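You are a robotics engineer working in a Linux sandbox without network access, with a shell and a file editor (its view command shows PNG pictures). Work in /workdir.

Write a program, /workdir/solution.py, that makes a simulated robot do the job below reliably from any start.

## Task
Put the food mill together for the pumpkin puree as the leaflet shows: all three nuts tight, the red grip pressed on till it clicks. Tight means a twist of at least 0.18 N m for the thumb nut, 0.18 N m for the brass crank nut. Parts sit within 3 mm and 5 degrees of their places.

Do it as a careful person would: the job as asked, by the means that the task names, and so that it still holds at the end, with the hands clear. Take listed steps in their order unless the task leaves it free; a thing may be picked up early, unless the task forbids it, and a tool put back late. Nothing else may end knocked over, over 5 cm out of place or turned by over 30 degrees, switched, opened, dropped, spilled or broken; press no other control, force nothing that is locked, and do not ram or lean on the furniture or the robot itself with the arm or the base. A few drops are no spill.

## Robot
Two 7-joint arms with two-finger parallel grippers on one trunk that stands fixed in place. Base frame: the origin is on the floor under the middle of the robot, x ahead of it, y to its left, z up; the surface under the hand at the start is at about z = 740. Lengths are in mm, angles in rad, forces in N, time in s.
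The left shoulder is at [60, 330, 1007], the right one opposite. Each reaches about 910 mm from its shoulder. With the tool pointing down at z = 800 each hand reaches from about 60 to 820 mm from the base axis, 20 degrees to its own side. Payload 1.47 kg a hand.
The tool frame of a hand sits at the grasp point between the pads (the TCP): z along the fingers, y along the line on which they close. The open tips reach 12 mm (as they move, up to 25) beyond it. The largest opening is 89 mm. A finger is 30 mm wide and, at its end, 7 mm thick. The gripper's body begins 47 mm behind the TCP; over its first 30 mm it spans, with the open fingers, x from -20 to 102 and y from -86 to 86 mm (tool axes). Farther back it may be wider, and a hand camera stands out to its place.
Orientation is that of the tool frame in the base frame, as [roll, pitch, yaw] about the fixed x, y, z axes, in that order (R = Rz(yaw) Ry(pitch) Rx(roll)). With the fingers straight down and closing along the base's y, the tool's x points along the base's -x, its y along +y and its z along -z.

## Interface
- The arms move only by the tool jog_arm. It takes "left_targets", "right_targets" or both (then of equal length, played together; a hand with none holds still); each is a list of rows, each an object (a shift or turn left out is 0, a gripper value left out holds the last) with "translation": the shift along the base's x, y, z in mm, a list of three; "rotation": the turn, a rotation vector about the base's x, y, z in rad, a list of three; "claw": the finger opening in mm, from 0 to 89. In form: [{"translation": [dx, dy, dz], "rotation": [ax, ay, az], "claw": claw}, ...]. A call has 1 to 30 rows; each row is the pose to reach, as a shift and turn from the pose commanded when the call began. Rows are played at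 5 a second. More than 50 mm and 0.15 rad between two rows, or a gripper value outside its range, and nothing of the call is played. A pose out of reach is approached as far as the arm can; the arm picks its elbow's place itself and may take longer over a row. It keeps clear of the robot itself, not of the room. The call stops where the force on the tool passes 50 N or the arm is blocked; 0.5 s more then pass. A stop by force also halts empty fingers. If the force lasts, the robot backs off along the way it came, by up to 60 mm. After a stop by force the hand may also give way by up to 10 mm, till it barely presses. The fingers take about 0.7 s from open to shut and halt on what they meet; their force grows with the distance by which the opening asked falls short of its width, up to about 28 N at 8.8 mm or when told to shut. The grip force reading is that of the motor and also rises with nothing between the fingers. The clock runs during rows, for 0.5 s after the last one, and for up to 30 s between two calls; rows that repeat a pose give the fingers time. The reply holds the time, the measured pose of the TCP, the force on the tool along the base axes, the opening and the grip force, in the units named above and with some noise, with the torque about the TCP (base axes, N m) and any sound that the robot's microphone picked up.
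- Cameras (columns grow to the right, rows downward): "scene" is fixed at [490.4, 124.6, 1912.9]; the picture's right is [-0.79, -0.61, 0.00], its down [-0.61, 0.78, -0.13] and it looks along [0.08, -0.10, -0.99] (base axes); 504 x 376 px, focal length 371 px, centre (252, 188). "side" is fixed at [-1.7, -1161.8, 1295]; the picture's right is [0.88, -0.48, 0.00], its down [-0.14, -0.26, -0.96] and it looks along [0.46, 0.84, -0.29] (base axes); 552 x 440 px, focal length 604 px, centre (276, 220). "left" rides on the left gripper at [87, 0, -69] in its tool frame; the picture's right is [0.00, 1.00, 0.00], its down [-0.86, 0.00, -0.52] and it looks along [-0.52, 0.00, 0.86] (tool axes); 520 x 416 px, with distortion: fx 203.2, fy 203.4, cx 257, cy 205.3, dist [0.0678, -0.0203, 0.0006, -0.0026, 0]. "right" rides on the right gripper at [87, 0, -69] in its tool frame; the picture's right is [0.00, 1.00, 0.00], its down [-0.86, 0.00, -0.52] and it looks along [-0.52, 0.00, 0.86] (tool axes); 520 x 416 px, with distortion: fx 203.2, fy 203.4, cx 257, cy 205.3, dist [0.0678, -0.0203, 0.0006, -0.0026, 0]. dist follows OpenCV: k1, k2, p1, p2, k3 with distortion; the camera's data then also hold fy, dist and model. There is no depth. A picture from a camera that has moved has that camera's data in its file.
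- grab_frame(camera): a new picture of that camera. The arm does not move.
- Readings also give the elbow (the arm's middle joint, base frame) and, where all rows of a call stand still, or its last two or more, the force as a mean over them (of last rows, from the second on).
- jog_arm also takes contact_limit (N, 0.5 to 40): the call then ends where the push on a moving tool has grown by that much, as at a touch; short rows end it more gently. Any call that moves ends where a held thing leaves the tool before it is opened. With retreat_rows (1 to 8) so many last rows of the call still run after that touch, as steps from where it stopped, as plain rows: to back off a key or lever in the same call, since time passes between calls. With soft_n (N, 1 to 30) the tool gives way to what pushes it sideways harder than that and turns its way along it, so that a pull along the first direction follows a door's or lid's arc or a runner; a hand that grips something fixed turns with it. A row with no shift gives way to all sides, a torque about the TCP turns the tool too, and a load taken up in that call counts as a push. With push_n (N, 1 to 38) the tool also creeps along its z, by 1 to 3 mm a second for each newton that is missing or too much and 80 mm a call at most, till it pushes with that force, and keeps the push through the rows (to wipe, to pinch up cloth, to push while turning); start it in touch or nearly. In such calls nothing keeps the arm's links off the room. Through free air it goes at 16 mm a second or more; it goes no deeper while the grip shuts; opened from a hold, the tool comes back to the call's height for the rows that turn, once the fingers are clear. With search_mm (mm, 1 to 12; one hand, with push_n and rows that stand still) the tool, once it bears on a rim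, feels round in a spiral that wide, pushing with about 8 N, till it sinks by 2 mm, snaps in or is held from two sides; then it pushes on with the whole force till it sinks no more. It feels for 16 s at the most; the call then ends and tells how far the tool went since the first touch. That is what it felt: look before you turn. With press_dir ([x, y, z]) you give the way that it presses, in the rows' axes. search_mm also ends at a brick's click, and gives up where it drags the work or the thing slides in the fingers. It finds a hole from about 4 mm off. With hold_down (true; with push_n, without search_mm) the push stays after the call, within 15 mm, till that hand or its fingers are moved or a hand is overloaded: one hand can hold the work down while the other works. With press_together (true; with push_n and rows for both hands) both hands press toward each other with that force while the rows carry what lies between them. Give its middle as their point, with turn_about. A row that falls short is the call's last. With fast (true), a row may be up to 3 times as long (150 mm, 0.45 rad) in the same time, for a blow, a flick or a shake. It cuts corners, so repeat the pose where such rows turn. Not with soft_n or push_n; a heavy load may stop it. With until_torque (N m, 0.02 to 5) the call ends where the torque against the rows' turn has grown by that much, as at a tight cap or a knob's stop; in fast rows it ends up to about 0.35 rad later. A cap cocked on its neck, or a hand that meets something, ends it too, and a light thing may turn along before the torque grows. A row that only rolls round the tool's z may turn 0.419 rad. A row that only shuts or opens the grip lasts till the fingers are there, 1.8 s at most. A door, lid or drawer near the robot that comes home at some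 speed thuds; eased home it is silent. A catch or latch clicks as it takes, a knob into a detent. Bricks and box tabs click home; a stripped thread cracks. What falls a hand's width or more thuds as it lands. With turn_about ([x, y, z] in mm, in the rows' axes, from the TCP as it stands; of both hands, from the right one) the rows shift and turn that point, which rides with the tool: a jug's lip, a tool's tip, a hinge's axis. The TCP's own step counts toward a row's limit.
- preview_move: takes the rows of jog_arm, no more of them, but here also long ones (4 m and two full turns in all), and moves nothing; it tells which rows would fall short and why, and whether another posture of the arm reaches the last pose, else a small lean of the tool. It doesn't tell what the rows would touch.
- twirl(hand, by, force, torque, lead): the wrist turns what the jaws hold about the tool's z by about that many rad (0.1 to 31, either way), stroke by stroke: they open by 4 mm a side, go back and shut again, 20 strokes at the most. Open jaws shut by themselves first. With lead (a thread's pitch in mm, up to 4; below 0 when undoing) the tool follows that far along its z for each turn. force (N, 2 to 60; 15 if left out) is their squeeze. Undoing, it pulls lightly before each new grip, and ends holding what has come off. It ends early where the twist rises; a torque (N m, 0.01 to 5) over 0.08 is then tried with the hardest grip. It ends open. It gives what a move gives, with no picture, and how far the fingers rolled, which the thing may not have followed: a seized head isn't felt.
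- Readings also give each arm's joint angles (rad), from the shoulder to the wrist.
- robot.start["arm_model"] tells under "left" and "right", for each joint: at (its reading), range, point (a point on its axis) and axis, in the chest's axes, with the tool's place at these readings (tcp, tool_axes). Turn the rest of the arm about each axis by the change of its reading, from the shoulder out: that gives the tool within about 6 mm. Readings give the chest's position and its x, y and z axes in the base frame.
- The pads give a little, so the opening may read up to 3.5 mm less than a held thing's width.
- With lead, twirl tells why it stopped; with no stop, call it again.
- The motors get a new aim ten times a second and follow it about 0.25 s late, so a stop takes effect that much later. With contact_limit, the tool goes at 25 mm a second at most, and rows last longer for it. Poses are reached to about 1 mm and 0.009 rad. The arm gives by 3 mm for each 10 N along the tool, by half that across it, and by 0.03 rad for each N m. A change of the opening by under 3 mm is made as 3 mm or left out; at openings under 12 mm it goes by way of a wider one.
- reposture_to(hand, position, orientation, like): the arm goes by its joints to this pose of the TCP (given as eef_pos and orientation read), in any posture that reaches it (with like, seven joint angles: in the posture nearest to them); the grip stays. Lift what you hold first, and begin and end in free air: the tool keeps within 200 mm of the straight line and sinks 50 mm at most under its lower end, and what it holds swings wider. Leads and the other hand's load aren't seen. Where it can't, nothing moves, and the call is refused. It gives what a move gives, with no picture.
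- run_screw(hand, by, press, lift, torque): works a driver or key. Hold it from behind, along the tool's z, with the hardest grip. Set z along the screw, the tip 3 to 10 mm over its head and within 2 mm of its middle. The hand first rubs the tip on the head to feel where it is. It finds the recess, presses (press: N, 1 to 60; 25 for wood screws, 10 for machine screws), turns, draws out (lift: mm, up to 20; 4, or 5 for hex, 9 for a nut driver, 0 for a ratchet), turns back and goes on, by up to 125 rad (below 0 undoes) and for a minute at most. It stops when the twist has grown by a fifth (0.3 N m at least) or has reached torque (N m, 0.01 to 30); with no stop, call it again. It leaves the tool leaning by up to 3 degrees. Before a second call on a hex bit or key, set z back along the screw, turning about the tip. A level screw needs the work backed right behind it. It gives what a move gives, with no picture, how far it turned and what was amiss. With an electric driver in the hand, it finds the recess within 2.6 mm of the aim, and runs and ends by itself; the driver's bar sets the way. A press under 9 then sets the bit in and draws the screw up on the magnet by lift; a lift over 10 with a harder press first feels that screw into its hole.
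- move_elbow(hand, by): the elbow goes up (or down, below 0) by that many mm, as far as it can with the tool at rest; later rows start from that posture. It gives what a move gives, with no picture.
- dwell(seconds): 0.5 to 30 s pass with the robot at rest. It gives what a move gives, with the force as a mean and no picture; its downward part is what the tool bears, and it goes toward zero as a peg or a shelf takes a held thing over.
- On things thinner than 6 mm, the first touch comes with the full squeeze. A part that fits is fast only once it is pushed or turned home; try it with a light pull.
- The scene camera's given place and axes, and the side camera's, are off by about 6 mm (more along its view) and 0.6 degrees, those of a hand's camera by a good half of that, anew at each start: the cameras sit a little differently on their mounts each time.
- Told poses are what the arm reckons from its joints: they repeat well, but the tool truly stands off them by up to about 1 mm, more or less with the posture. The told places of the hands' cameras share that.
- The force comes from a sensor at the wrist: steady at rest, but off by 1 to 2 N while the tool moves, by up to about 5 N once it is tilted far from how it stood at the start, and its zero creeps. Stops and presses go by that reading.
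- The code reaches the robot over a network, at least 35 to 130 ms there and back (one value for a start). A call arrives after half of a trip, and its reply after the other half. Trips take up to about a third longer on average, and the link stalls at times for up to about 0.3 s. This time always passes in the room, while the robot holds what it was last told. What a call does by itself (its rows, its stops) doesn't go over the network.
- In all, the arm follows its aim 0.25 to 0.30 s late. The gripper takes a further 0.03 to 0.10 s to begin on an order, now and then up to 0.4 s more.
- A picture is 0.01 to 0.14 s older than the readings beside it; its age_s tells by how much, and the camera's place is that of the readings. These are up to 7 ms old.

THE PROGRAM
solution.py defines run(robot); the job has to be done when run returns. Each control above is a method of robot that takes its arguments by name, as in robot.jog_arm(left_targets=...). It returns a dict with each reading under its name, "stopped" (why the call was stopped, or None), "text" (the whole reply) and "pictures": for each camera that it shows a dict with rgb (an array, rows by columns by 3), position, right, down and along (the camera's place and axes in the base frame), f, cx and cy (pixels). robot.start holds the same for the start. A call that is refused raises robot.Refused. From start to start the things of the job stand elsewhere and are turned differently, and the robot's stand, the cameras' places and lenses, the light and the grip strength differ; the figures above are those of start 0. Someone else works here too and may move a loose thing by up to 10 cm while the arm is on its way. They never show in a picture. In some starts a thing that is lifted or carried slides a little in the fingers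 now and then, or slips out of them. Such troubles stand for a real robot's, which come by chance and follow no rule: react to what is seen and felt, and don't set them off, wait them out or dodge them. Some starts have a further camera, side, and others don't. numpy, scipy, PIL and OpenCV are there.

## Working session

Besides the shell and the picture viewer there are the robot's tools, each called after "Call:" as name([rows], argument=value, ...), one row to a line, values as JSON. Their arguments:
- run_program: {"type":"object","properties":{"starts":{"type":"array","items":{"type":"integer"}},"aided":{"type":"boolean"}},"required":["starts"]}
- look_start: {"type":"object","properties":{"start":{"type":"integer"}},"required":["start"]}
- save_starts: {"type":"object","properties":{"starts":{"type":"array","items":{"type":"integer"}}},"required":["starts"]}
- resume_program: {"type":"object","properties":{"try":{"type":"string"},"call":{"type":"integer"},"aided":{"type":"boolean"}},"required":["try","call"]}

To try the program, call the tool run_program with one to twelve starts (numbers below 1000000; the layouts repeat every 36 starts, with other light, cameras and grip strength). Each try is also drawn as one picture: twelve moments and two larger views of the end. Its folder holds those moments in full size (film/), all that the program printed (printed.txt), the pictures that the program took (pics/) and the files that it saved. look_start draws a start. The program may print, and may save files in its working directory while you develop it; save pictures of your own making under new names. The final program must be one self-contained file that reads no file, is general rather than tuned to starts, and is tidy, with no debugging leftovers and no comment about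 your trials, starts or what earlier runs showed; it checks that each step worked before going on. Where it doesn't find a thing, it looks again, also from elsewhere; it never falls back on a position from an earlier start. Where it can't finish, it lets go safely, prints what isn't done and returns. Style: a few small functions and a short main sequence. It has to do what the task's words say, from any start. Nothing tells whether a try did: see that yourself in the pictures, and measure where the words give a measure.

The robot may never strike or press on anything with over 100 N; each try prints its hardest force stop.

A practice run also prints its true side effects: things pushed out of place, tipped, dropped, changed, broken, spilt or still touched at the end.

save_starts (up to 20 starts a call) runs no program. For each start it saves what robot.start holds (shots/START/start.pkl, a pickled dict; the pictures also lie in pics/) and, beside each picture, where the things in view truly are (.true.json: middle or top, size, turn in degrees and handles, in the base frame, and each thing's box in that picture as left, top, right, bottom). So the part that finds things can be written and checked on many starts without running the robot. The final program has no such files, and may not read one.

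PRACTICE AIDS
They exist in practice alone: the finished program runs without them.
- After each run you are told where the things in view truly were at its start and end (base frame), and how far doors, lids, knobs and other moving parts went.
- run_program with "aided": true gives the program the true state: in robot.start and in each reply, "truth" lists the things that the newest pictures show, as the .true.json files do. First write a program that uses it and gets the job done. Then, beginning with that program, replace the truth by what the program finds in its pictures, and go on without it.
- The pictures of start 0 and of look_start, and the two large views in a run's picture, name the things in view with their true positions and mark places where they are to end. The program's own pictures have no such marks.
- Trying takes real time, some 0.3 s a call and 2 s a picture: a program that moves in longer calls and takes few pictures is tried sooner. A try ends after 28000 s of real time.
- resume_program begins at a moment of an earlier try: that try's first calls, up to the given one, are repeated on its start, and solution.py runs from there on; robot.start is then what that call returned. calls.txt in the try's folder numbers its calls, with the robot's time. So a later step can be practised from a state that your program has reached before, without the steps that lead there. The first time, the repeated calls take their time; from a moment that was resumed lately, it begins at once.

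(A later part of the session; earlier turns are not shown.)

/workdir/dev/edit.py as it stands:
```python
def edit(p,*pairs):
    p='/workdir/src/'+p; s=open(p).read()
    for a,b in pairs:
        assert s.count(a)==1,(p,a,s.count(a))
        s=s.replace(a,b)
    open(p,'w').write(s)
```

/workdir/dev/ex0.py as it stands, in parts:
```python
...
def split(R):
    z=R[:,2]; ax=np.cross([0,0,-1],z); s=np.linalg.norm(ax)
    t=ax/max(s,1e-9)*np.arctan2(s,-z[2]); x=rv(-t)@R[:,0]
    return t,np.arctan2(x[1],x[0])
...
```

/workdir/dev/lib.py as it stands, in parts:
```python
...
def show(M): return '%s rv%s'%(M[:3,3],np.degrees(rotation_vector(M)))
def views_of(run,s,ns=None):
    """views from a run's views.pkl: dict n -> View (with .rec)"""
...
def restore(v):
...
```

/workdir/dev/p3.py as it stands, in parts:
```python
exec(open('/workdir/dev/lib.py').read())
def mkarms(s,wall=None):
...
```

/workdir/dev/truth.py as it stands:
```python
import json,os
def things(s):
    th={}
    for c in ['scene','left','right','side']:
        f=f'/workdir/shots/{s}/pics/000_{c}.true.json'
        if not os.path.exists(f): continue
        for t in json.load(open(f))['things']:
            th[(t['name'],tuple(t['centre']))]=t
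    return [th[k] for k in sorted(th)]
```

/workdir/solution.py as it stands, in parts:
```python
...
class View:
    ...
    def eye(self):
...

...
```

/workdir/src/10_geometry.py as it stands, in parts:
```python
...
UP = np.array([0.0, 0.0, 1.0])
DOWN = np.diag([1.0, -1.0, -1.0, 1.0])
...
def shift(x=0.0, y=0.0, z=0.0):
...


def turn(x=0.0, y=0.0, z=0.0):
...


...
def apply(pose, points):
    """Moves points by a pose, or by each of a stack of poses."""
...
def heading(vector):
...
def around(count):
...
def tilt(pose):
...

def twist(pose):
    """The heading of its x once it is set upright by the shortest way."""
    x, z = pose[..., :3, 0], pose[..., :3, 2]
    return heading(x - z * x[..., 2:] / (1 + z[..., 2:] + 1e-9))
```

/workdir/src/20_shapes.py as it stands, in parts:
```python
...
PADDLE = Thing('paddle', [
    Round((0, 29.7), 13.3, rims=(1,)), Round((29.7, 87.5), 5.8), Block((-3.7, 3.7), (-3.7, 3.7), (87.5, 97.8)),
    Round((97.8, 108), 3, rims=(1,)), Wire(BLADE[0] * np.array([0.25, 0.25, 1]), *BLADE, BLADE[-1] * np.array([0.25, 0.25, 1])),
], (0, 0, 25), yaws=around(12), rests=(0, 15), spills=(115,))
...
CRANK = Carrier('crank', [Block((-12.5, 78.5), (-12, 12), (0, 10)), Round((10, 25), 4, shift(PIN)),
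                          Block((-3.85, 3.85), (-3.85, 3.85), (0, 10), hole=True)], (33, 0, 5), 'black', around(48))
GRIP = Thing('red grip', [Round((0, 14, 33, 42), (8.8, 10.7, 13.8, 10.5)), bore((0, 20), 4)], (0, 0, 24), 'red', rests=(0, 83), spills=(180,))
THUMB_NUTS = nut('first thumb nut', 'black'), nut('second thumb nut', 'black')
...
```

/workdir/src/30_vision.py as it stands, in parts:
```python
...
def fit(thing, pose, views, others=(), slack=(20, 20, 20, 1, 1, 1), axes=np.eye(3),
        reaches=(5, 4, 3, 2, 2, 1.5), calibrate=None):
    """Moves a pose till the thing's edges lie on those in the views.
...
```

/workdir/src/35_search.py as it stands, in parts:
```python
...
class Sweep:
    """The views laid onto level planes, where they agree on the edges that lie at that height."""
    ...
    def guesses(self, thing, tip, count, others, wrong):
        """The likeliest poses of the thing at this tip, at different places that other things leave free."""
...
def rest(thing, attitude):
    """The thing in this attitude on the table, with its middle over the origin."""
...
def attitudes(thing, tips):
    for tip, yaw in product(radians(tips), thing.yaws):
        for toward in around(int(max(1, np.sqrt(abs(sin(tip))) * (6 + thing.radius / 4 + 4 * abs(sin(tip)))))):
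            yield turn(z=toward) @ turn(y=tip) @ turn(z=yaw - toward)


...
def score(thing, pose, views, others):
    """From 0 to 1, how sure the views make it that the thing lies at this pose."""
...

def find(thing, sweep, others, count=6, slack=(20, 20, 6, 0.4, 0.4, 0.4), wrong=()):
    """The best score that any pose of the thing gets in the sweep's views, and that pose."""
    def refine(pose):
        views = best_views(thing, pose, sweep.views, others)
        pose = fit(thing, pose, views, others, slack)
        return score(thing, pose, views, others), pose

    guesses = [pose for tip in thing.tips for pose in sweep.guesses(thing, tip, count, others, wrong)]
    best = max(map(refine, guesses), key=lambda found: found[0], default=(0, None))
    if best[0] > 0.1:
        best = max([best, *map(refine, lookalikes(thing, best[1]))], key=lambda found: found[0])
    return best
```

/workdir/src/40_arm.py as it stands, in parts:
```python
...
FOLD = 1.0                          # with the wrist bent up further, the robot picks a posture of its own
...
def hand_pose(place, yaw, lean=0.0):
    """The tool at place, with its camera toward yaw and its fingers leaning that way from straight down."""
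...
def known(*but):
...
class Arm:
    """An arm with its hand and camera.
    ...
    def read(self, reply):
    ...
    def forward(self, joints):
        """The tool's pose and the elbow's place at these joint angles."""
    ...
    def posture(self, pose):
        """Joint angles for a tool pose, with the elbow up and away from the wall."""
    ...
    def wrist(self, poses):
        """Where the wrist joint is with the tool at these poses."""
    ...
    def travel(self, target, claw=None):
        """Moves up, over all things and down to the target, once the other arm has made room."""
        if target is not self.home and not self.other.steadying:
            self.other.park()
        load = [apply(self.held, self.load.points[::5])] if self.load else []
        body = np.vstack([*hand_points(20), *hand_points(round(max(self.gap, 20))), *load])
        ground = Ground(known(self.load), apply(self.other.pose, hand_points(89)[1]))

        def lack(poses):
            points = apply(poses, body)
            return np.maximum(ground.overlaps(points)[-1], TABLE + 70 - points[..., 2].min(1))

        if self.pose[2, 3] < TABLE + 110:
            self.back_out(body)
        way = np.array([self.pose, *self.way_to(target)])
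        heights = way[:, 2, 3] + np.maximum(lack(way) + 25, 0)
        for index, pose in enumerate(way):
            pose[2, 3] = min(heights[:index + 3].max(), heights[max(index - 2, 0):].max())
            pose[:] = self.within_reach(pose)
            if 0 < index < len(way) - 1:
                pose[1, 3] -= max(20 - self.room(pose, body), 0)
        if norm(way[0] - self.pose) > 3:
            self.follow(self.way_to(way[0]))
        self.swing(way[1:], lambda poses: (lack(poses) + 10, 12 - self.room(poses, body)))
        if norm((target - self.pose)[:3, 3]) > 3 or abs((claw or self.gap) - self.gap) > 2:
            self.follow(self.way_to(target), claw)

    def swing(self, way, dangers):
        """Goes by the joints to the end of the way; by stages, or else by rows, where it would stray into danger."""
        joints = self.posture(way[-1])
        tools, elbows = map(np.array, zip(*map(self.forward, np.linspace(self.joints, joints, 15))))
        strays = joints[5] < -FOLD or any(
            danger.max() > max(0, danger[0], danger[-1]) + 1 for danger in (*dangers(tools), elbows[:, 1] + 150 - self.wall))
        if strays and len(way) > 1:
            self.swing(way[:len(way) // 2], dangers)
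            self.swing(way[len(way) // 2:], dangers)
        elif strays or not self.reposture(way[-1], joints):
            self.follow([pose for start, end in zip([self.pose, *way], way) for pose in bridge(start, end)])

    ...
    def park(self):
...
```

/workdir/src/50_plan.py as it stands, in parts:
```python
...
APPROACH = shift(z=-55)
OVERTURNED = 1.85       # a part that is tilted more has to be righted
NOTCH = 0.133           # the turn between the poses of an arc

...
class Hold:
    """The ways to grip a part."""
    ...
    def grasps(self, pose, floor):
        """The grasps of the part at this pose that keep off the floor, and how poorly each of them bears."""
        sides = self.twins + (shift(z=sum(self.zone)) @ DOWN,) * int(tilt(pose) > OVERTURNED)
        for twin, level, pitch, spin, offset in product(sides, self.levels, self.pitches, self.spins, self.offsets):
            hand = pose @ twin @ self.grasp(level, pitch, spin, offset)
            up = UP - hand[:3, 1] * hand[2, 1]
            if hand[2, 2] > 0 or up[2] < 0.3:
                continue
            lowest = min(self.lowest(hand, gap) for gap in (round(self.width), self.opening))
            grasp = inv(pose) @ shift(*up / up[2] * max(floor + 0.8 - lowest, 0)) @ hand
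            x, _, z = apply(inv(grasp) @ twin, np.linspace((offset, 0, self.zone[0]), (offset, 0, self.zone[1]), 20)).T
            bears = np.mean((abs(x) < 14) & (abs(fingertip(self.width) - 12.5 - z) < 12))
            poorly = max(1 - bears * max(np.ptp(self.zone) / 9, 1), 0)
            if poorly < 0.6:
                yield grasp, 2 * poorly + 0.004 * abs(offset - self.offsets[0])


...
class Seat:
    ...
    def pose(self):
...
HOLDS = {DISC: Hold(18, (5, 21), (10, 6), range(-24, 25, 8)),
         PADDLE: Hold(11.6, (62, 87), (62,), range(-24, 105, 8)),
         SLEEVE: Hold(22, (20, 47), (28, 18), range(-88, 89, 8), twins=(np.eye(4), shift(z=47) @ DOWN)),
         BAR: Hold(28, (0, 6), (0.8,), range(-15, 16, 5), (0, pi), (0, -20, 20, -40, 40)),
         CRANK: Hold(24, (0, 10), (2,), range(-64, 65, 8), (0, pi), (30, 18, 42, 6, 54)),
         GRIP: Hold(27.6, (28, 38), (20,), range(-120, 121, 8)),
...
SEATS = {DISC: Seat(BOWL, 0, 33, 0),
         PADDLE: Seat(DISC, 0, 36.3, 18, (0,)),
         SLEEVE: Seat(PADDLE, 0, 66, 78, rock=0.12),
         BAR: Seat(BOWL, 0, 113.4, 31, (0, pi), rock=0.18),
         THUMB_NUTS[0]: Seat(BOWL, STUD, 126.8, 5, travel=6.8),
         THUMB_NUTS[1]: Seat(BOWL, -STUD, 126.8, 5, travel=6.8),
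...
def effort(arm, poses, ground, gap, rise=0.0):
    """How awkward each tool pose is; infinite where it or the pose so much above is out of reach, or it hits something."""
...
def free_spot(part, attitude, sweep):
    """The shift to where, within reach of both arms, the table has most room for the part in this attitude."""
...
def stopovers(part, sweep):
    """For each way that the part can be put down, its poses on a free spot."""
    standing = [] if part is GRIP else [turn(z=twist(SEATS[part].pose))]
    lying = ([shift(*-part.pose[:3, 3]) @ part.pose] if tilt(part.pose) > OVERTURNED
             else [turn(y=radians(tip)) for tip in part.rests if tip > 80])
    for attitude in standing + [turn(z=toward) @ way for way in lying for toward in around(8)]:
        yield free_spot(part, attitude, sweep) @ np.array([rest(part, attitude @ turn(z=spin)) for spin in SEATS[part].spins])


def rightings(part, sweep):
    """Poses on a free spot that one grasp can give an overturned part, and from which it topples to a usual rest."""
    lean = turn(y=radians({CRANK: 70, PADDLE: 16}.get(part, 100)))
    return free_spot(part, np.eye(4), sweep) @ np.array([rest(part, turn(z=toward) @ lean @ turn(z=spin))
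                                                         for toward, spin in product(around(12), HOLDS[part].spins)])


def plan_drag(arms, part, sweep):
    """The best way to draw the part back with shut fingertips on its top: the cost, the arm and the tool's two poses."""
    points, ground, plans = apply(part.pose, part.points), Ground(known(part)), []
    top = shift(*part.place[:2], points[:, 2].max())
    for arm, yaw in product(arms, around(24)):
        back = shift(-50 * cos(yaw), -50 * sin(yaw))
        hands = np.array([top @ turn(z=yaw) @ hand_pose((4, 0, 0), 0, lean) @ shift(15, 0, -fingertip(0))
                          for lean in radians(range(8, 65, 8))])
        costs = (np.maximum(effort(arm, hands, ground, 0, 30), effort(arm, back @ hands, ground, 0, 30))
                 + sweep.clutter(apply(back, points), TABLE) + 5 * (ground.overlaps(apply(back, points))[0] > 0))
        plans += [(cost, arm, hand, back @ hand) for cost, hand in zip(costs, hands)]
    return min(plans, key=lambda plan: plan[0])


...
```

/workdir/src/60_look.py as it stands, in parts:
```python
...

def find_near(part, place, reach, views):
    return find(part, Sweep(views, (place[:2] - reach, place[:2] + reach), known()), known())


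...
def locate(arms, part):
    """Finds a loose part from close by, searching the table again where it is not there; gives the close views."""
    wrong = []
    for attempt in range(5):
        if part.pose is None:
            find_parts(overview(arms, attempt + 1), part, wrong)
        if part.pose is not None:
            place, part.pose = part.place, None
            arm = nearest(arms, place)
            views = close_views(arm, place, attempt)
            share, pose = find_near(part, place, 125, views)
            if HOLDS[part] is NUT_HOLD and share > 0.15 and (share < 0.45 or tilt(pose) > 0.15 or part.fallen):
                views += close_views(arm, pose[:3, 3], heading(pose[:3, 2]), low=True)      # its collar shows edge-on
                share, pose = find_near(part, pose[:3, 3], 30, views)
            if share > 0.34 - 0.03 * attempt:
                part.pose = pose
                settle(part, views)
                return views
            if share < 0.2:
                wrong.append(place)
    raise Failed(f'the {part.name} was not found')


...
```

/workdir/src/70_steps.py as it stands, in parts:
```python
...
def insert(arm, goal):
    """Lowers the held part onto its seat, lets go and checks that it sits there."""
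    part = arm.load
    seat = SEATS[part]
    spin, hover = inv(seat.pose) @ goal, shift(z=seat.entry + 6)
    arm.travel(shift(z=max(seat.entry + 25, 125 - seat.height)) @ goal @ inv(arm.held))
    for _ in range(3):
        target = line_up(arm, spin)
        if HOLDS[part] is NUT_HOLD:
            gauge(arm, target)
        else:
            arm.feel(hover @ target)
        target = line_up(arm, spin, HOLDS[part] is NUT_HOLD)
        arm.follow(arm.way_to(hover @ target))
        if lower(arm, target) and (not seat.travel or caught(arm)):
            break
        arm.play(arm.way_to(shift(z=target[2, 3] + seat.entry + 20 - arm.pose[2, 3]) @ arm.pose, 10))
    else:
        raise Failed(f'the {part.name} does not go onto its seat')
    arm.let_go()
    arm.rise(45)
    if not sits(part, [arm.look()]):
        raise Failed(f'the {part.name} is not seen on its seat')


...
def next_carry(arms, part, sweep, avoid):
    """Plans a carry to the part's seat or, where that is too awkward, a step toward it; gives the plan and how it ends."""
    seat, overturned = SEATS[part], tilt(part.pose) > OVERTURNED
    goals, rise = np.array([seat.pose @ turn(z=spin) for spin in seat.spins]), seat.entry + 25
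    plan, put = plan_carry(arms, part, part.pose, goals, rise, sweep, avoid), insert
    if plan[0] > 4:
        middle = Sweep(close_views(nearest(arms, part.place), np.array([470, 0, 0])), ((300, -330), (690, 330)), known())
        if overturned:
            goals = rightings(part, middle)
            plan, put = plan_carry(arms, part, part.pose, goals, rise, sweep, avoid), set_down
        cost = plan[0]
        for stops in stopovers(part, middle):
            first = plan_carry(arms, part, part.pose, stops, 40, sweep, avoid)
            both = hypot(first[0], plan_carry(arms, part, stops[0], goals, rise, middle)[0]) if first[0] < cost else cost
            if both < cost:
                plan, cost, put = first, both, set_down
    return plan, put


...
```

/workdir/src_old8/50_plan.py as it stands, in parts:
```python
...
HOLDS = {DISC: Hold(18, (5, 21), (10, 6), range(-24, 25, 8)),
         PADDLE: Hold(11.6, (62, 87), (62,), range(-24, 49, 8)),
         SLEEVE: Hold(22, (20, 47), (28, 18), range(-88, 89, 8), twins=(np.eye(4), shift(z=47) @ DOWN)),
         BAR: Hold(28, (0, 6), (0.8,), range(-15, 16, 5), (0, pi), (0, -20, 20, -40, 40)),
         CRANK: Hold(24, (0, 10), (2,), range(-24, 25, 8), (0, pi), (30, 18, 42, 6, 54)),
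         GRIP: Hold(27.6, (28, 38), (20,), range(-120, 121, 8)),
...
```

```bash
cd /workdir; export OMP_NUM_THREADS=1; grep -E "^  (5[0-9]|6[0-9]|80) " runs/032_start49/log.txt | cut -c1-330 | grep -v "look\|= find"; cat > dev/f3.py <<'E'
exec(open('/workdir/dev/p3.py').read().split("if __name__")[0])
a=mkarms(49,590)[0]
q0=np.array([1.3,1.,-2.3,2.5,-2.,-1.4,1.7]); a.joints=q0
q1=a.posture(a.home)
for q in np.linspace(q0,q1,8):
    t,e=a.forward(q); print(q,t[:3,3].round(),e.round(),a.wrist(t).round())
E
python3 dev/f3.py; sed -n '/DROPPED paddle/,/= settle paddle/p' runs/032_start47/log.txt | grep "= find" | grep paddle | cut -c1-130;  sed -n '/DROPPED crank/,/= settle crank/p' runs/032_start47/log.txt | grep "= find" | grep crank | cut -c1-130; grep -B4 "fell short" runs/032_start47/log.txt | head -5 | cut -c1-300
```

```text
  50 t106 w193  = plan_carry none
  50 t106 w193  = plan_carry none
  50 t106 w193  = plan_carry 9.52 left lean 56>84 yaw 1>-120 goal [464.2  24.7 840.7]
  50 t106 w194  = plan_carry 7.91 left lean 56>74 yaw 1>60 goal [437.5 -21.7 841. ]
  50 t106 w194  = plan_carry 6.97 left lean 56>64 yaw 1>60 goal [439.6 -18.  840.8]
  50 t106 w194  > pick crank
  51 t109 w197   . l rep  [435.3 168.8 886.7] [-179.9  -40.8    0.7] F [0.1, 0.0, 0.2] T [-0.05, 0.01, 0.01] g 88.7 q [ 0.3 -0.3  0.   2.7 -1.5  0.2  1.8] Ey 338.9 
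  52 t113 w201   . l rep  [452.3 294.  863.6] [179.8 -48.5   1.2] F [0.1, 0.1, 0.3] T [-0.05, 0.03, 0.0] g 88.7 q [ 0.2 -0.   0.1  3.   0.3 -0.7 -0. ] Ey 317.1 
  53 t114 w203   . l rep  [458.6 335.4 863.1] [179.8 -51.1   1.3] F [0.1, -0.2, 0.4] T [-0.04, 0.04, 0.01] g 88.7 q [ 0.   0.  -0.   3.1  0.  -0.8  0. ] Ey 329.9 
  54 t116 w204   . l rep  [464.1 376.2 862.9] [179.9 -53.5   1.4] F [0.2, -0.1, 0.3] T [-0.04, 0.05, 0.01] g 88.7 q [-0.3  0.1  0.   3.  -0.2 -0.9  0. ] Ey 352.0 
  55 t117 w206   . l 2  [469.9 418.  862.1] [-179.8  -55.6    1. ] F [0.1, 0.0, 0.4] T [-0.05, 0.04, 0.0] g 88.7 q [-0.4  0.2 -0.1  3.  -0.5 -1.   0. ] Ey 376.0 
  56 t119 w207   . l 3  [469.6 419.2 799.6] [179.9 -56.4   1.6] F [0.1, 0.1, 0.3] T [-0.07, 0.04, 0.0] g 42.5 q [-0.4  0.6 -0.1  2.9 -0.4 -1.3 -0.1] Ey 406.1 
  58 t123 w212   . l 17 {'contact_limit': 4} [514.4 419.  767.9] [-179.7  -55.9    0.7] F [0.1, 0.0, 0.4] T [-0.06, 0.04, 0.0] g 42.5 q [-0.3  0.7 -0.   2.7 -0.3 -1.2 -0.1] Ey 406.9 
  59 t124 w214   . l 2  [514.9 419.5 768. ] [-179.7  -55.9    0.7] F [0.1, -0.2, 0.3] T [-0.04, 0.03, 0.02] g 24.1 q [-0.3  0.7 -0.   2.7 -0.3 -1.2 -0.1] Ey 406.9 
  59 t124 w214  = pick m0.55 gap 24.1 crank [525.3 419.6 752.5] y-178.9 t0.0 ERR [-0.7  0.6  0.5] (y-179 t0)
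  60 t127 w216  . l 4  [515.  419.1 872.4] [-179.7  -55.9    0.7] F [0.1, 0.0, 0.0] T [-0.05, 0.04, 0.0] g 24.1 q [-0.4  0.2 -0.   2.8 -0.4 -0.9  0.1] Ey 373.1 
  60 t127 w218  REFUSED reposture_to it found no way there; nothing moved
  61 t130 w221  . l 6  [501.7 324.5 889.5] [156.8 -29.8  21.2] F [0.1, -0.1, -0.2] T [-0.03, 0.01, 0.01] g 24.1 q [-0.4  0.   0.   2.4 -1.9 -0.4  1.9] Ey 352.9 
  61 t130 w222  REFUSED reposture_to it found no way there; nothing moved
  62 t132 w224  . l 6  [490.  231.4 896.4] [150.6   0.   28.8] F [-0.1, 0.0, -0.2] T [-0.01, -0.01, 0.0] g 24.1 q [-0.1  0.3  0.   2.  -2.4 -0.8  3. ] Ey 345.1 
  62 t132 w225  REFUSED reposture_to it found no way there; nothing moved
  63 t133 w227  . l 3  [484.9 191.  895.3] [150.4  12.5  31.2] F [-0.1, 0.0, -0.2] T [0.01, -0.03, 0.0] g 24.1 q [ 0.4  0.4 -0.5  1.9 -2.2 -1.   3.1] Ey 297.1 
  63 t133 w228  REFUSED reposture_to it found no way there; nothing moved
  64 t135 w230  . l 2  [482.2 173.  894.6] [151.1  18.6  32.6] F [-0.1, 0.0, -0.2] T [0.02, -0.03, 0.0] g 24.1 q [ 0.6  0.6 -0.8  1.9 -2.1 -1.2  3.1] Ey 258.9 
  65 t136 w231  . l 2  [479.7 155.5 895.1] [151.7  24.7  33.9] F [-0.1, 0.1, -0.3] T [0.01, -0.03, 0.0] g 24.1 q [ 0.8  0.8 -1.   1.9 -1.9 -1.5  3.1] Ey 208.1 
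  66 t137 w233  . l 2  [478.6 145.2 894.4] [152.3  28.   34.5] F [-0.2, -0.4, -0.6] T [0.01, -0.04, 0.0] g 24.1 q [ 0.9  1.  -1.2  1.8 -1.7 -1.7  3.1] Ey 172.9 ['left hand out of reach, approached as far as the arm can: row 1 (row 1: joint 6, 7 at its end (1 is at the shoulder); short by 11.0 mm and 0.052 rad)']
  67 t138 w234  . l 2  [477.4 145.5 894.8] [152.2  28.   34.6] F [0.0, -0.2, -0.3] T [0.04, -0.02, -0.02] g 24.1 q [ 0.9  1.  -1.2  1.8 -1.7 -1.7  3.1] Ey 172.2 ['left hand out of reach, approached as far as the arm can: row 1 (row 1: joint 6, 7 at its end (1 is at the shoulder); short by 9.0 mm and 0.052 rad)']
  67 t138 w234  > set_down 
  67 t138 w236   REFUSED reposture_to it found no way there; nothing moved
  68 t142 w240   . l 16  [514.5 419.4 871.9] [-179.6  -55.4    0.7] F [0.0, -0.2, 0.0] T [-0.04, 0.03, 0.03] g 24.1 q [ 0.8  0.8 -1.3  2.7 -0.7 -1.2  0.8] Ey 215.0 
  69 t143 w242   . l 3  [515.4 418.9 793.2] [-179.7  -56.1    0.7] F [0.2, -0.2, -0.2] T [-0.04, 0.02, 0.02] g 24.1 q [ 0.6  1.  -1.   2.6 -0.4 -1.4  0.7] Ey 220.1 
  80 t161 w262  . l rep  [ 482.6  273.7 1027.1] [140.9 -53.2  17.7] F [-1.1, -1.7, -0.4] T [0.02, -0.1, 0.17] g 59.8 q [ 0.8 -0.7 -1.1  2.8 -1.2 -0.2  0.8] Ey 481.8 ['the left forearm leant on something, up to 68 N', 'hardest press of base, trunk or arm so far: 65 N', 'stopped (left hand): the arm was blocked; the commanded pose
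  80 t161 w262  Traceback (most recent call last):
  80 t161 w262  END
[ 1.3  1.  -2.3  2.5 -2.  -1.4  1.7] [374. 376. 996.] [ 159.  121. 1195.] [ 197.  364. 1184.]
[ 1.11  0.74 -1.97  2.49 -1.71 -0.98  1.46] [452. 455. 935.] [ 184.  187. 1237.] [ 258.  404. 1097.]
[ 0.93  0.49 -1.64  2.48 -1.43 -0.57  1.21] [504. 508. 892.] [ 182.  254. 1268.] [ 305.  425. 1036.]
[ 0.74  0.23 -1.31  2.47 -1.14 -0.15  0.97] [525. 535. 878.] [ 153.  313. 1289.] [ 340.  432. 1027.]
[ 0.56 -0.03 -0.99  2.46 -0.86  0.26  0.73] [517. 528. 895.] [ 101.  356. 1301.] [ 360.  423. 1070.]
[ 0.37 -0.28 -0.66  2.45 -0.57  0.68  0.49] [480. 487. 941.] [  33.  375. 1300.] [ 352.  404. 1149.]
[ 0.19 -0.54 -0.33  2.44 -0.29  1.1   0.24] [ 411.  418. 1006.] [ -43.  366. 1284.] [ 307.  375. 1239.]
[-0.   -0.8  -0.    2.43  0.    1.51 -0.  ] [ 310.  330. 1060.] [-113.  330. 1250.] [ 234.  330. 1307.]
 203 t369 w566    = find 0.52 paddle [477.  -70.3 793.3] y82.9 t0.2 ERR [-1.   1.7 -0.7] (y83 t0)
 208 t404 w618    = find 0.27 paddle [482.5 -68.2 794.8] y71.5 t11.6 ERR [4.5 3.8 0.8] (y83 t0)
 230 t440 w676    = find 0.45 paddle [476.9 -68.4 795.4] y81.8 t1.2 ERR [-1.1  3.6  1.4] (y83 t0)
 235 t475 w724    = find 0.30 paddle [475.5 -64.6 799.8] y70.0 t1.2 ERR [-2.5  7.4  5.8] (y83 t0)
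 257 t508 w772    = find 0.47 paddle [476.9 -70.7 792.8] y83.3 t0.6 ERR [-1.1  1.3 -1.2] (y83 t0)
 262 t541 w814    = find 0.27 paddle [481.6 -67.4 794.6] y83.6 t14.0 ERR [3.6 4.6 0.6] (y83 t0)
 284 t572 w866    = find 0.52 paddle [477.  -70.2 793.1] y82.8 t0.2 ERR [-1.   1.8 -0.9] (y83 t0)
 289 t608 w920    = find 0.26 paddle [482.5 -69.2 795. ] y69.1 t12.1 ERR [4.5 2.8 1. ] (y83 t0)
  93 t164 w275    = find 0.56 crank [432.6  80.9 752.8] y133.4 t0.4 ERR [0.6 0.9 0.8] (y134 t0)
 100 t200 w330    = find 0.69 crank [431.6  80.1 750.7] y133.4 t1.4 ERR [-0.4  0.1 -1.3] (y134 t0)
 135 t262 w415   . r rep  [ 586.4 -236.   901.4] [-169.8  -49.8   33.1] F [0.2, 0.0, -0.8] T [0.07, -0.05, 0.04] g 88.8 q [ 0.   0.1  0.   2.3  1.6  0.6 -2. ] Ey -326.1 
 136 t265 w417   . r rep  [ 659.4 -360.7  890.9] [179.9 -64.   53. ] F [-0.1, -0.3, -0.9] T [0.13, -0.08, 0.04] g 88.8 q [-0.4  0.5  0.   2.   1.4  1.  -2.3] Ey -393.1 
 137 t266 w418   . r 4  [ 663.9 -364.1  806.3] [178.3 -62.2  54.4] F [2.4, -1.0, 13.2] T [-0.97, 0.76, 0.22] g 42.9 q [-0.4  0.6  0.1  1.9  1.5  1.  -2.5] Ey -408.0 
 138 t267 w420   . r 2  [ 663.9 -364.2  806.5] [178.3 -62.4  54.3] F [4.4, -1.3, 25.6] T [-1.93, 1.49, 0.36] g 42.9 q [-0.4  0.6  0.1  1.9  1.5  1.  -2.5] Ey -408.0 
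 138 t267 w420   FAILED in pick the right hand fell short (out of reach)
```

```bash
cd /workdir; export OMP_NUM_THREADS=1; python3 - <<'E'
import re,glob
for f in sorted(glob.glob('runs/02[4-9]_start*/log.txt')+glob.glob('runs/030_start*/log.txt')):
    m=0;r=0;lo=0
    for l in open(f):
        x=re.search(r' q \[([^\]]*)\]',l)
        if x:
            q=list(map(float,x.group(1).split())); m=max(m,abs(q[2])); lo=min(lo,q[5])
        r+='REFUSED' in l
    print(f[5:16],m,lo,r,end=' | ')
E
python3 dev/v2.py 032:47:206:PADDLE:200 032:47:208:PADDLE:200 032:47:233:PADDLE:200 032:47:235:PADDLE:200 032:47:287:PADDLE:200 032:47:289:PADDLE:200
```

```text
024_start37 1.2 -0.8 1 | 024_start40 0.5 -0.3 0 | 024_start43 0.6 -1.0 0 | 024_start45 1.6 -0.8 0 | 024_start46 0.4 0 0 | 024_start52 0.4 0 0 | 024_start63 0.4 -0.9 0 | 024_start70 0.6 -0.8 1 | 025_start37 1.1 -0.8 1 | 025_start40 0.5 0 0 | 025_start41 0.5 0 0 | 025_start43 1.5 -0.8 0 | 025_start44 0.5 -0.9 0 | 025_start45 0.5 -0.9 0 | 025_start46 0.6 -1.1 1 | 025_start52 0.7 -0.7 0 | 026_start11 0.4 0 0 | 026_start11 0.4 0 0 | 026_start40 0.4 0 0 | 026_start46 0.4 0 0 | 026_start66 0.4 0 0 | 026_start68 0.4 0 0 | 026_start76 0.4 0 0 | 026_start82 0.4 0 0 | 027_start39 0.5 -1.0 0 | 027_start40 2.6 -1.5 3 | 027_start41 0.7 0 1 | 027_start56 0.4 0 0 | 027_start57 0.5 0 0 | 027_start60 0.5 -0.6 1 | 027_start61 0.6 0 0 | 027_start65 0.7 0 1 | 029_start50 0.5 -0.8 0 | 029_start51 0.5 -0.1 4 | 029_start54 0.9 -1.0 1 | 029_start56 0.6 -1.1 0 | 029_start57 0.5 0 1 | 029_start61 0.7 -0.8 3 | 029_start66 0.5 0 1 | 029_start68 0.6 -0.4 0 | 030_start42 0.5 0 0 | 030_start47 0.5 0 3 | 030_start49 0.5 0 0 | 030_start50 0.5 -0.8 0 | 030_start53 0.5 0 0 | 030_start58 0.7 -1.0 1 | 030_start62 0.7 -0.5 0 | 030_start68 0.7 -0.8 0 | 
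```

View /workdir/v/a.png

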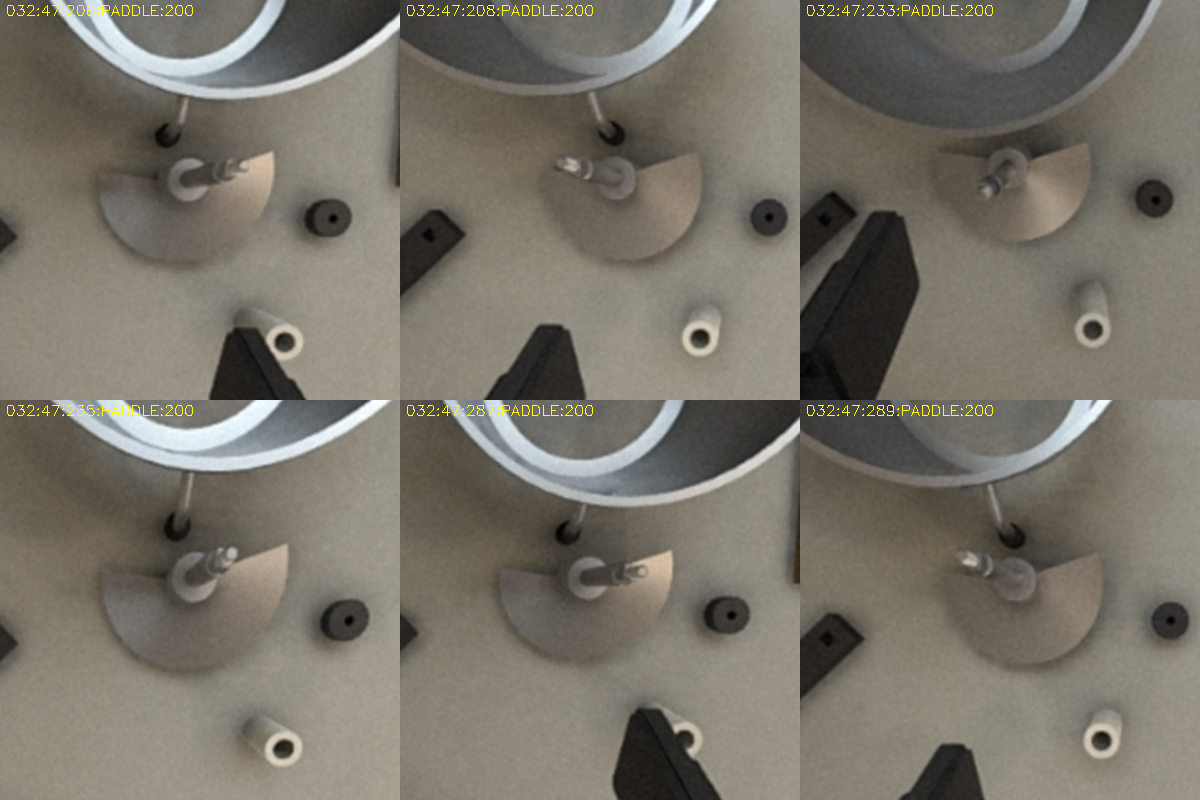

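```bash
cd /workdir; export OMP_NUM_THREADS=1; cat > dev/f4.py <<'E'
exec(open('/workdir/dev/lib.py').read())
V=views_of('032',47,[206,208,233,235,260,262,287,289]); 
T=shift(478,-72,794)@turn(z=radians(83))@shift(0,-16,-54)
for ns in (206,208),(233,235),(260,262),(287,289):
    restore(V[ns[1]]); PADDLE.pose=None; views=[V[n] for n in ns]; o=known()
    p=fit(PADDLE,T,views,o,(20,20,6,.4,.4,.4)); print(ns,'from truth %.2f'%score(PADDLE,p,views,o),show(inv(T)@p))
    sw=Sweep(views,(T[:2,3]-125,T[:2,3]+125),o)
    for tip in 0,15:
        for g in list(sw.guesses(PADDLE,tip,6,o,()))[:3]:
            p=fit(PADDLE,g,views,o,(20,20,6,.4,.4,.4)); print('   ',tip,show(inv(T)@g),'-> %.2f'%score(PADDLE,p,views,o),show(inv(T)@p))
E
python3 dev/f4.py
```

```text
(206, 208) from truth 0.47 [ 1.43  1.85 -1.26] rv[ 0.43 -0.95 -0.  ]
    0 [-0.35 11.04  0.  ] rv[0. 0. 7.] -> 0.22 [-0.12  8.22 -0.81] rv[-1.83 -0.37  8.42]
    0 [-60.58  33.87  14.  ] rv[  -0.   -0. -173.] -> 0.12 [-60.82  32.7   11.62] rv[  -0.22   -1.33 -175.54]
    0 [35.33 -8.76  0.  ] rv[  0.   0. -23.] -> 0.11 [ 35.74 -10.02   3.08] rv[ -0.56  -0.4  -24.94]
    15 [-0.41 11.51  3.44] rv[14.98  0.92  6.96] -> 0.25 [0.  8.8 1.3] rv[12.98  1.61  2.12]
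    15 [-66.7   32.95  13.61] rv[   8.56   20.95 -171.57] -> 0.11 [-64.32  32.95  15.53] rv[  11.48   20.72 -168.95]
    15 [-59.52  32.96  10.44] rv[ -16.8   -15.16 -171.57] -> 0.11 [-60.87  30.19   7.2 ] rv[ -17.    -17.82 -171.63]
(233, 235) from truth 0.50 [ 0.96  1.71 -3.03] rv[ 0.72 -0.21 -0.42]
    0 [3.36 5.45 7.  ] rv[0. 0. 7.] -> 0.31 [4.25 4.15 7.05] rv[ 0.43 -1.07  1.95]
    0 [10.83 18.46  0.  ] rv[  -0.   -0. -143.] -> 0.13 [ 7.74 19.77  1.55] rv[  -1.51    2.18 -138.1 ]
    0 [-69.62 -15.6   14.  ] rv[ 0.  0. 97.] -> 0.08 [-68.28 -16.63  15.34] rv[-1.69  0.53 99.71]
    15 [ 5.44 11.58 17.44] rv[13.9  -5.67  6.96] -> 0.22 [ 3.67  9.05 10.41] rv[10.96 -3.92  3.12]
    15 [-63.34  33.36  10.44] rv[ -11.05   19.75 -171.57] -> 0.14 [-63.31  33.15   8.17] rv[ -11.71   19.43 -169.35]
    15 [-9.36  2.85  8.17] rv[-16.69  -2.92  96.39] -> 0.11 [-9.09  1.8   9.47] rv[-17.1   -4.15  97.47]
(260, 262) from truth 0.46 [ 1.68  1.69 -1.71] rv[-0.03 -0.65 -0.44]
    0 [0.38 5.08 7.  ] rv[0. 0. 7.] -> 0.40 [1.99 1.39 2.99] rv[-0.67 -0.79 -0.46]
    0 [-63.56  33.5    7.  ] rv[  -0.   -0. -173.] -> 0.11 [-61.19  31.58   9.55] rv[   0.54   -1.94 -173.09]
    0 [33.14  9.11 14.  ] rv[  0.   0. 157.] -> 0.08 [32.81  7.   16.03] rv[ -1.47   1.76 156.68]
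    15 [-0.41 11.51  3.44] rv[14.98  0.92  6.96] -> 0.29 [0.03 8.19 0.39] rv[12.31  1.65  1.09]
    15 [-58.66  35.15  23.73] rv[  16.8    15.16 -171.57] -> 0.12 [-60.74  34.36  21.31] rv[  14.49   16.13 -174.45]
    15 [-100.57   12.4    18.79] rv[-0.36 15.26 36.79] -> 0.09 [-101.14   15.79   14.25] rv[ 1.22 15.76 31.59]
(287, 289) from truth 0.48 [ 1.72  1.81 -1.05] rv[ 0.34 -1.29 -0.18]
    0 [0.02 8.06 0.  ] rv[0. 0. 7.] -> 0.21 [ 0.33  8.17 -1.42] rv[ 0.35 -0.37  8.05]
    0 [ 35.7  -11.74   0.  ] rv[  0.   0. -23.] -> 0.12 [ 34.39 -11.5    1.61] rv[  0.31   0.91 -27.22]
    0 [ 84.33 -63.19  14.  ] rv[  0.   0. -53.] -> 0.14 [ 83.48 -66.17  11.66] rv[ -2.19   0.96 -52.87]
    15 [-0.41 11.51  3.44] rv[14.98  0.92  6.96] -> 0.28 [0.15 7.7  0.23] rv[11.18  1.41  1.59]
    15 [-66.34  29.97  13.61] rv[   8.56   20.95 -171.57] -> 0.13 [-63.66  31.79  18.1 ] rv[  10.16   23.12 -170.85]
    15 [-9.72  5.82 17.43] rv[-11.7   -9.8   36.79] -> 0.15 [-6.98  5.63 18.73] rv[-12.4  -11.85  36.31]
```

```bash
cd /workdir; export OMP_NUM_THREADS=1; cat > dev/f5.py <<'E'
exec(open('/workdir/dev/p3.py').read().split("if __name__")[0])
import re
A=dict(zip('lr',mkarms(49,590))); R=[]
for f in sorted(glob.glob('runs/029_start*/log.txt')+glob.glob('runs/030_start*/log.txt')):
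    last={}
    for l in open(f):
        x=re.search(r'\. ([lr]) (\S+) .* q \[([^\]]*)\]',l)
        if x:
            h=x.group(1); q=np.array(list(map(float,x.group(3).split())))
            if x.group(2)=='rep' and h in last:
                T=np.array([A[h].forward(k)[0][:3,3] for k in np.linspace(last[h],q,15)])
                R.append((min(T[0,2],T[-1,2])-T[:,2].min(),norm(T-np.linspace(T[0],T[-1],15),axis=1).max()))
            last[h]=q
R=np.array(R); print(len(R),np.percentile(R,[50,90,99,100],axis=0),(R[:,0]>45).sum(),(R[:,1]>190).sum())
V=views_of('032',50,[642]); restore(V[642]); print((PADDLE.pose[:3,:3].T@-UP), np.degrees(heading(PADDLE.pose[:3,:3].T@-UP)))
E
python3 dev/f5.py; grep -h -B1 -A1 REFUSED runs/029_start5[14]/log.txt runs/029_start61/log.txt runs/030_start58/log.txt| cut -c1-200 | head -40
```

```text
2228 [[  0.    14.85]
 [  0.    76.06]
 [  1.9  153.83]
 [ 45.03 240.19]] 1 11
[0.07 0.85 0.52] 85.18178033026973
 293 t485 w1198     . r rep  [ 745.1 -108.   932. ] [179.8 -56.2  39.8] F [1.2, -0.3, -0.3] T [0.05, 0.05, 0.14] g 26.0 q [ 0.2  0.5  0.1  1.7  1.6  0.3 -1.9] Ey -279.0 
 293 t485 w1200     REFUSED reposture_to it found no way there; nothing moved
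 294 t487 w1204     . r 7  [610.5  82.7 932.6] [179.4 -56.   43. ] F [1.1, -0.9, -0.6] T [0.11, 0.02, 0.17] g 26.0 q [ 0.7  0.5  0.   1.7  2.3  0.  -2.3] Ey -210.9 
--
 629 t990 w2846     . r rep  [511.7 -66.5 926.9] [-147.4  -16.   -24.4] F [1.5, -0.9, 0.1] T [0.1, 0.18, 0.14] g 27.6 q [ 0.6 -0.   0.   2.4  0.7  0.1  0.2] Ey -305.9 
 629 t990 w2847     REFUSED reposture_to it found no way there; nothing moved
 630 t992 w2852     . r 6  [552.6 -74.9 941.8] [-150.   -41.6   -8.3] F [1.8, -1.0, 0.5] T [0.07, 0.17, 0.2] g 27.6 q [ 0.6  0.1 -0.   2.2  2.2 -0.  -1.7] Ey -285.0 
 630 t992 w2853     REFUSED reposture_to it found no way there; nothing moved
 631 t995 w2857     . r 3  [568.  -77.6 964.5] [-157.3  -51.7    1.8] F [1.5, -0.8, 0.3] T [0.05, 0.12, 0.17] g 27.6 q [ 0.7  0.1 -0.2  2.1  2.6  0.  -2.3] Ey -286.2 
 631 t995 w2859     REFUSED reposture_to it found no way there; nothing moved
 632 t997 w2863     . r 4  [593.6 -81.1 965.5] [-179.1  -64.1   25.8] F [1.2, -1.1, -0.1] T [0.06, 0.05, 0.22] g 27.6 q [ 0.9  0.1 -0.4  2.1  3.   0.2 -2.9] Ey -283.0 
--
 614 t924 w2694     . l rep  [588.5  74.5 966.5] [142.2 -39.   15.3] F [-0.2, 0.3, -0.4] T [-0.05, -0.05, 0.0] g 28.1 q [ 0.5  0.1  0.   2.1  1.9  0.1 -1.3] Ey 286.1 
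 614 t924 w2696     REFUSED reposture_to it found no way there; nothing moved
 615 t926 w2700     . l 7  [582.6 -13.4 965.4] [-179.4  -64.3  -34.3] F [-0.1, 0.4, -0.3] T [-0.06, -0.03, -0.02] g 28.1 q [ 1.1  0.2 -0.5  2.   2.9  0.2 -2.8] Ey 238.1 
--
 294 t482 w1146     . r 5  [ 653.6 -229.5  937.5] [162.9 -49.3  66.6] F [0.2, 0.6, 0.5] T [-0.1, 0.07, -0.03] g 24.2 q [ 0.   0.2  0.1  2.1  1.4  0.5 -2.2] Ey -326.0 
 294 t482 w1150     REFUSED reposture_to it found no way there; nothing moved
 295 t484 w1155     . r 4  [ 653.9 -115.   945.9] [166.7 -55.2  52.8] F [0.4, 0.8, 0.4] T [-0.09, 0.08, -0.04] g 24.2 q [ 0.2  0.3  0.2  2.   2.   0.2 -2.3] Ey -296.1 
 295 t484 w1158     REFUSED reposture_to it found no way there; nothing moved
 296 t486 w1161     . r 2  [653.4 -77.6 946.2] [169.2 -57.2  46.7] F [0.1, 0.6, 1.0] T [-0.1, 0.12, -0.03] g 24.2 q [ 0.3  0.3  0.2  1.9  2.3  0.1 -2.5] Ey -280.0 
 296 t486 w1163     REFUSED reposture_to it found no way there; nothing moved
 297 t487 w1166     . r 2  [655.1 -40.1 946.6] [171.6 -59.4  41.5] F [0.2, 1.1, 0.9] T [-0.15, 0.13, -0.1] g 24.2 q [ 0.5  0.4  0.   1.8  2.6  0.1 -2.7] Ey -257.0 
--
 664 t1000 w2133     . l rep  [621.3  71.8 968.4] [148.1 -40.8   5.9] F [0.3, 0.2, 0.4] T [-0.01, 0.07, -0.03] g 27.5 q [ 0.4  0.2  0.1  2.1  1.5  0.1 -1. ] Ey 282.0 
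 664 t1000 w2134     REFUSED reposture_to it found no way there; nothing moved
 665 t1002 w2137     . l 6  [613.6 -22.4 966.3] [179.4 -64.5 -31.3] F [0.2, 0.0, 0.7] T [0.03, 0.1, 0.0] g 27.5 q [ 1.1  0.4 -0.6  1.9  2.9  0.2 -2.7] Ey 211.9 
```

```bash
cd /workdir; export OMP_NUM_THREADS=1; python3 - <<'E'
exec(open('dev/edit.py').read())
edit('20_shapes.py',("(33, 0, 5), 'black', around(48))","\n                (33, 0, 5), 'black', around(48), spills=(90,))"),("hole=True)], \n","hole=True)],\n"))
edit('35_search.py',
('''        for toward in around(int(max(1, np.sqrt(abs(sin(tip))) * (6 + thing.radius / 4 + 4 * abs(sin(tip)))))):
''','''        ways = around(int(max(1, np.sqrt(abs(sin(tip))) * (6 + thing.radius / 4 + 4 * abs(sin(tip))))))
        for toward in [yaw + pi / 2] if thing is CRANK else ways:
'''),
("slack=(20, 20, 6, 0.4, 0.4, 0.4), wrong=()):","slack=(20, 20, 6, 0.4, 0.4, 0.4), wrong=(), hints=()):"),
("best = max(map(refine, guesses), key","best = max(map(refine, [*hints, *guesses]), key"))
edit('60_look.py',
('''def find_near(part, place, reach, views):
    return find(part, Sweep(views, (place[:2] - reach, place[:2] + reach), known()), known())
''','''def find_near(part, pose, reach, views):
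    place = apply(pose, part.middle)[:2]
    return find(part, Sweep(views, (place - reach, place + reach), known()), known(), hints=[pose])
'''),
("            place, part.pose = part.place, None\n","            place, pose, part.pose = part.place, part.pose, None\n"),
("find_near(part, place, 125, views)","find_near(part, pose, 125, views)"),
("find_near(part, pose[:3, 3], 30, views)","find_near(part, pose, 30, views)"))
edit('50_plan.py',
("range(-24, 105, 8)),","range(-24, 49, 8)),"),
("CRANK: Hold(24, (0, 10), (2,), range(-64, 65, 8),","CRANK: Hold(24, (0, 10), (2,), range(-24, 25, 8),"),
('''        sides = self.twins + (shift(z=sum(self.zone)) @ DOWN,) * int(tilt(pose) > OVERTURNED)
        for twin, level, pitch, spin, offset in product(sides, self.levels, self.pitches, self.spins, self.offsets):
''','''        twins, pitches = self.twins, self.pitches
        if overturned(pose) and len(twins) == 1:
            twins, pitches = [shift(z=sum(self.zone)) @ DOWN], range(-120, 121, 8)
        for twin, level, pitch, spin, offset in product(twins, self.levels, pitches, self.spins, self.offsets):
'''),
("OVERTURNED = 1.85       # a part that is tilted more has to be righted\n",""),
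("if tilt(part.pose) > OVERTURNED\n","if overturned(part.pose)\n"),
('''    lean = turn(y=radians({CRANK: 70, PADDLE: 16}.get(part, 100)))
    return free_spot(part, np.eye(4), sweep) @ np.array([rest(part, turn(z=toward) @ lean @ turn(z=spin))
                                                         for toward, spin in product(around(12), HOLDS[part].spins)])
''','''    tip, spins = {CRANK: (70, (0, pi)), PADDLE: (32, (-1.5,))}.get(part, (100, around(24)))
    poses = [rest(part, turn(z=toward) @ turn(y=radians(tip)) @ turn(z=spin)) for toward, spin in product(around(12), spins)]
    return free_spot(part, np.eye(4), sweep) @ np.array(poses)
'''),
('''    """The best way to draw the part back with shut fingertips on its top: the cost, the arm and the tool's two poses."""
''','''    """The best way to draw the part back with shut fingertips on its top: the cost, the arm and the tool's two poses.

    A part on its side is best drawn toward its bottom, on which it may then land.
    """
'''),
("    top = shift(*part.place[:2], points[:, 2].max())\n","    top = shift(*points[points[:, 2] > points[:, 2].max() - 3].mean(0))\n"),
('''        costs = (np.maximum(effort(arm, hands, ground, 0, 30), effort(arm, back @ hands, ground, 0, 30))
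''','''        costs = (np.maximum(effort(arm, hands, ground, 0, 30), effort(arm, back @ hands, ground, 0, 30))
                 + back[:3, 3] @ part.pose[:3, 2] / 30
'''))
edit('10_geometry.py',('''def twist(pose):''','''def overturned(pose):
    return tilt(pose) > 1.85


def twist(pose):'''))
edit('70_steps.py',
('''    seat, overturned = SEATS[part], tilt(part.pose) > OVERTURNED
''','''    seat = SEATS[part]
'''),("        if overturned:\n","        if overturned(part.pose) and len(HOLDS[part].twins) == 1:\n"))
edit('40_arm.py',
('''        strays = joints[5] < -FOLD or any(
''','''        strays = joints[5] < -FOLD or tools[:, 2, 3].min() < tools[[0, -1], 2, 3].min() - 45 or any(
'''),
('''        self.swing(way[1:], lambda''','''        if abs(self.joints[2]) > 1.2:       # the elbow has swung out of its usual, high place
            self.read(self.robot.move_elbow(hand=self.side, by=200))
        self.swing(way[1:], lambda'''))
E
grep -n "tips\|rests" src/35_search.py src/60_look.py | cut -c1-150; cat > dev/test_main2.py <<'E'


def _run(robot):
    arms = left, right = Arm(robot, 'left'), Arm(robot, 'right')
    left.other, right.other = right, left
    left.wall = 590
    left.park()
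    left.travel(hand_pose((600, 300, 950), 0, 0.3))
E
./build.sh; cat dev/test_main2.py >> solution.py
```

```text
src/35_search.py:98:def attitudes(thing, tips):
src/35_search.py:99:    for tip, yaw in product(radians(tips), thing.yaws):
src/35_search.py:144:            for attitude in attitudes(thing, thing.tips) if thing.radius < 30]
src/35_search.py:154:    guesses = [pose for tip in thing.tips for pose in sweep.guesses(thing, tip, count, others, wrong)]
src/60_look.py:103:    tip = min((tip for tip in radians(part.tips) if abs(sin(2 * tip)) < 0.3), key=lambda tip: abs(tip - lean))
1985 solution.py
```

Call:
resume_program(try="032_start49", call=78, aided=true)

```text
start 49: the program ran to its end; ended at 172 s after 10 calls; force stops 0; side effects: none; picture: runs/033_start49/film.png
truly, at the start (base frame, mm): food mill bowl middle [627.0, 14.0, 806.0], turned -90.0 degrees; sieve disc middle [663.0, 227.0, 750.0], turned -75.0 degrees; mill paddle middle [470.0, -242.0, 802.0], turned -146.0 degrees; bearing sleeve middle [584.0, -269.0, 771.0], turned -48.0 degrees; cross bar middle [726.0, 412.0, 758.0], turned -2.0 degrees; mill crank middle [526.0, 419.0, 752.0], turned -179.0 degrees; thumb nut middle [705.0, -199.0, 755.0], turned 146.0 degrees; thumb nut middle [792.0, -250.0, 747.0], turned 93.0 degrees; brass crank nut middle [894.0, -245.0, 747.0], turned 118.0 degrees; crank grip middle [463.0, 139.0, 753.0], turned 128.0 degrees; mill parts board middle [579.0, -230.0, 750.0], turned -98.0 degrees; clear panel cover middle [605.0, -395.0, 768.0], turned 0.0 degrees
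truly, at the end (base frame, mm): food mill bowl middle [627.0, 14.0, 806.0], turned -90.0 degrees; sieve disc middle [663.0, 227.0, 750.0], turned -75.0 degrees; mill paddle middle [470.0, -242.0, 802.0], turned -146.0 degrees; bearing sleeve middle [584.0, -269.0, 771.0], turned -48.0 degrees; cross bar middle [726.0, 412.0, 758.0], turned -2.0 degrees; mill crank middle [526.0, 420.0, 752.0], turned -179.0 degrees; thumb nut middle [705.0, -199.0, 755.0], turned 146.0 degrees; thumb nut middle [792.0, -250.0, 747.0], turned 93.0 degrees; brass crank nut middle [894.0, -245.0, 747.0], turned 118.0 degrees; crank grip middle [463.0, 139.0, 753.0], turned 128.0 degrees; ribbed rest middle [725.0, 387.0, 747.0], turned -92.0 degrees; leaflet middle [864.0, 102.0, 873.0], turned -92.0 degrees; clear panel cover middle [605.0, -395.0, 768.0], turned 0.0 degrees; mill parts board middle [579.0, -230.0, 750.0], turned -98.0 degrees
```

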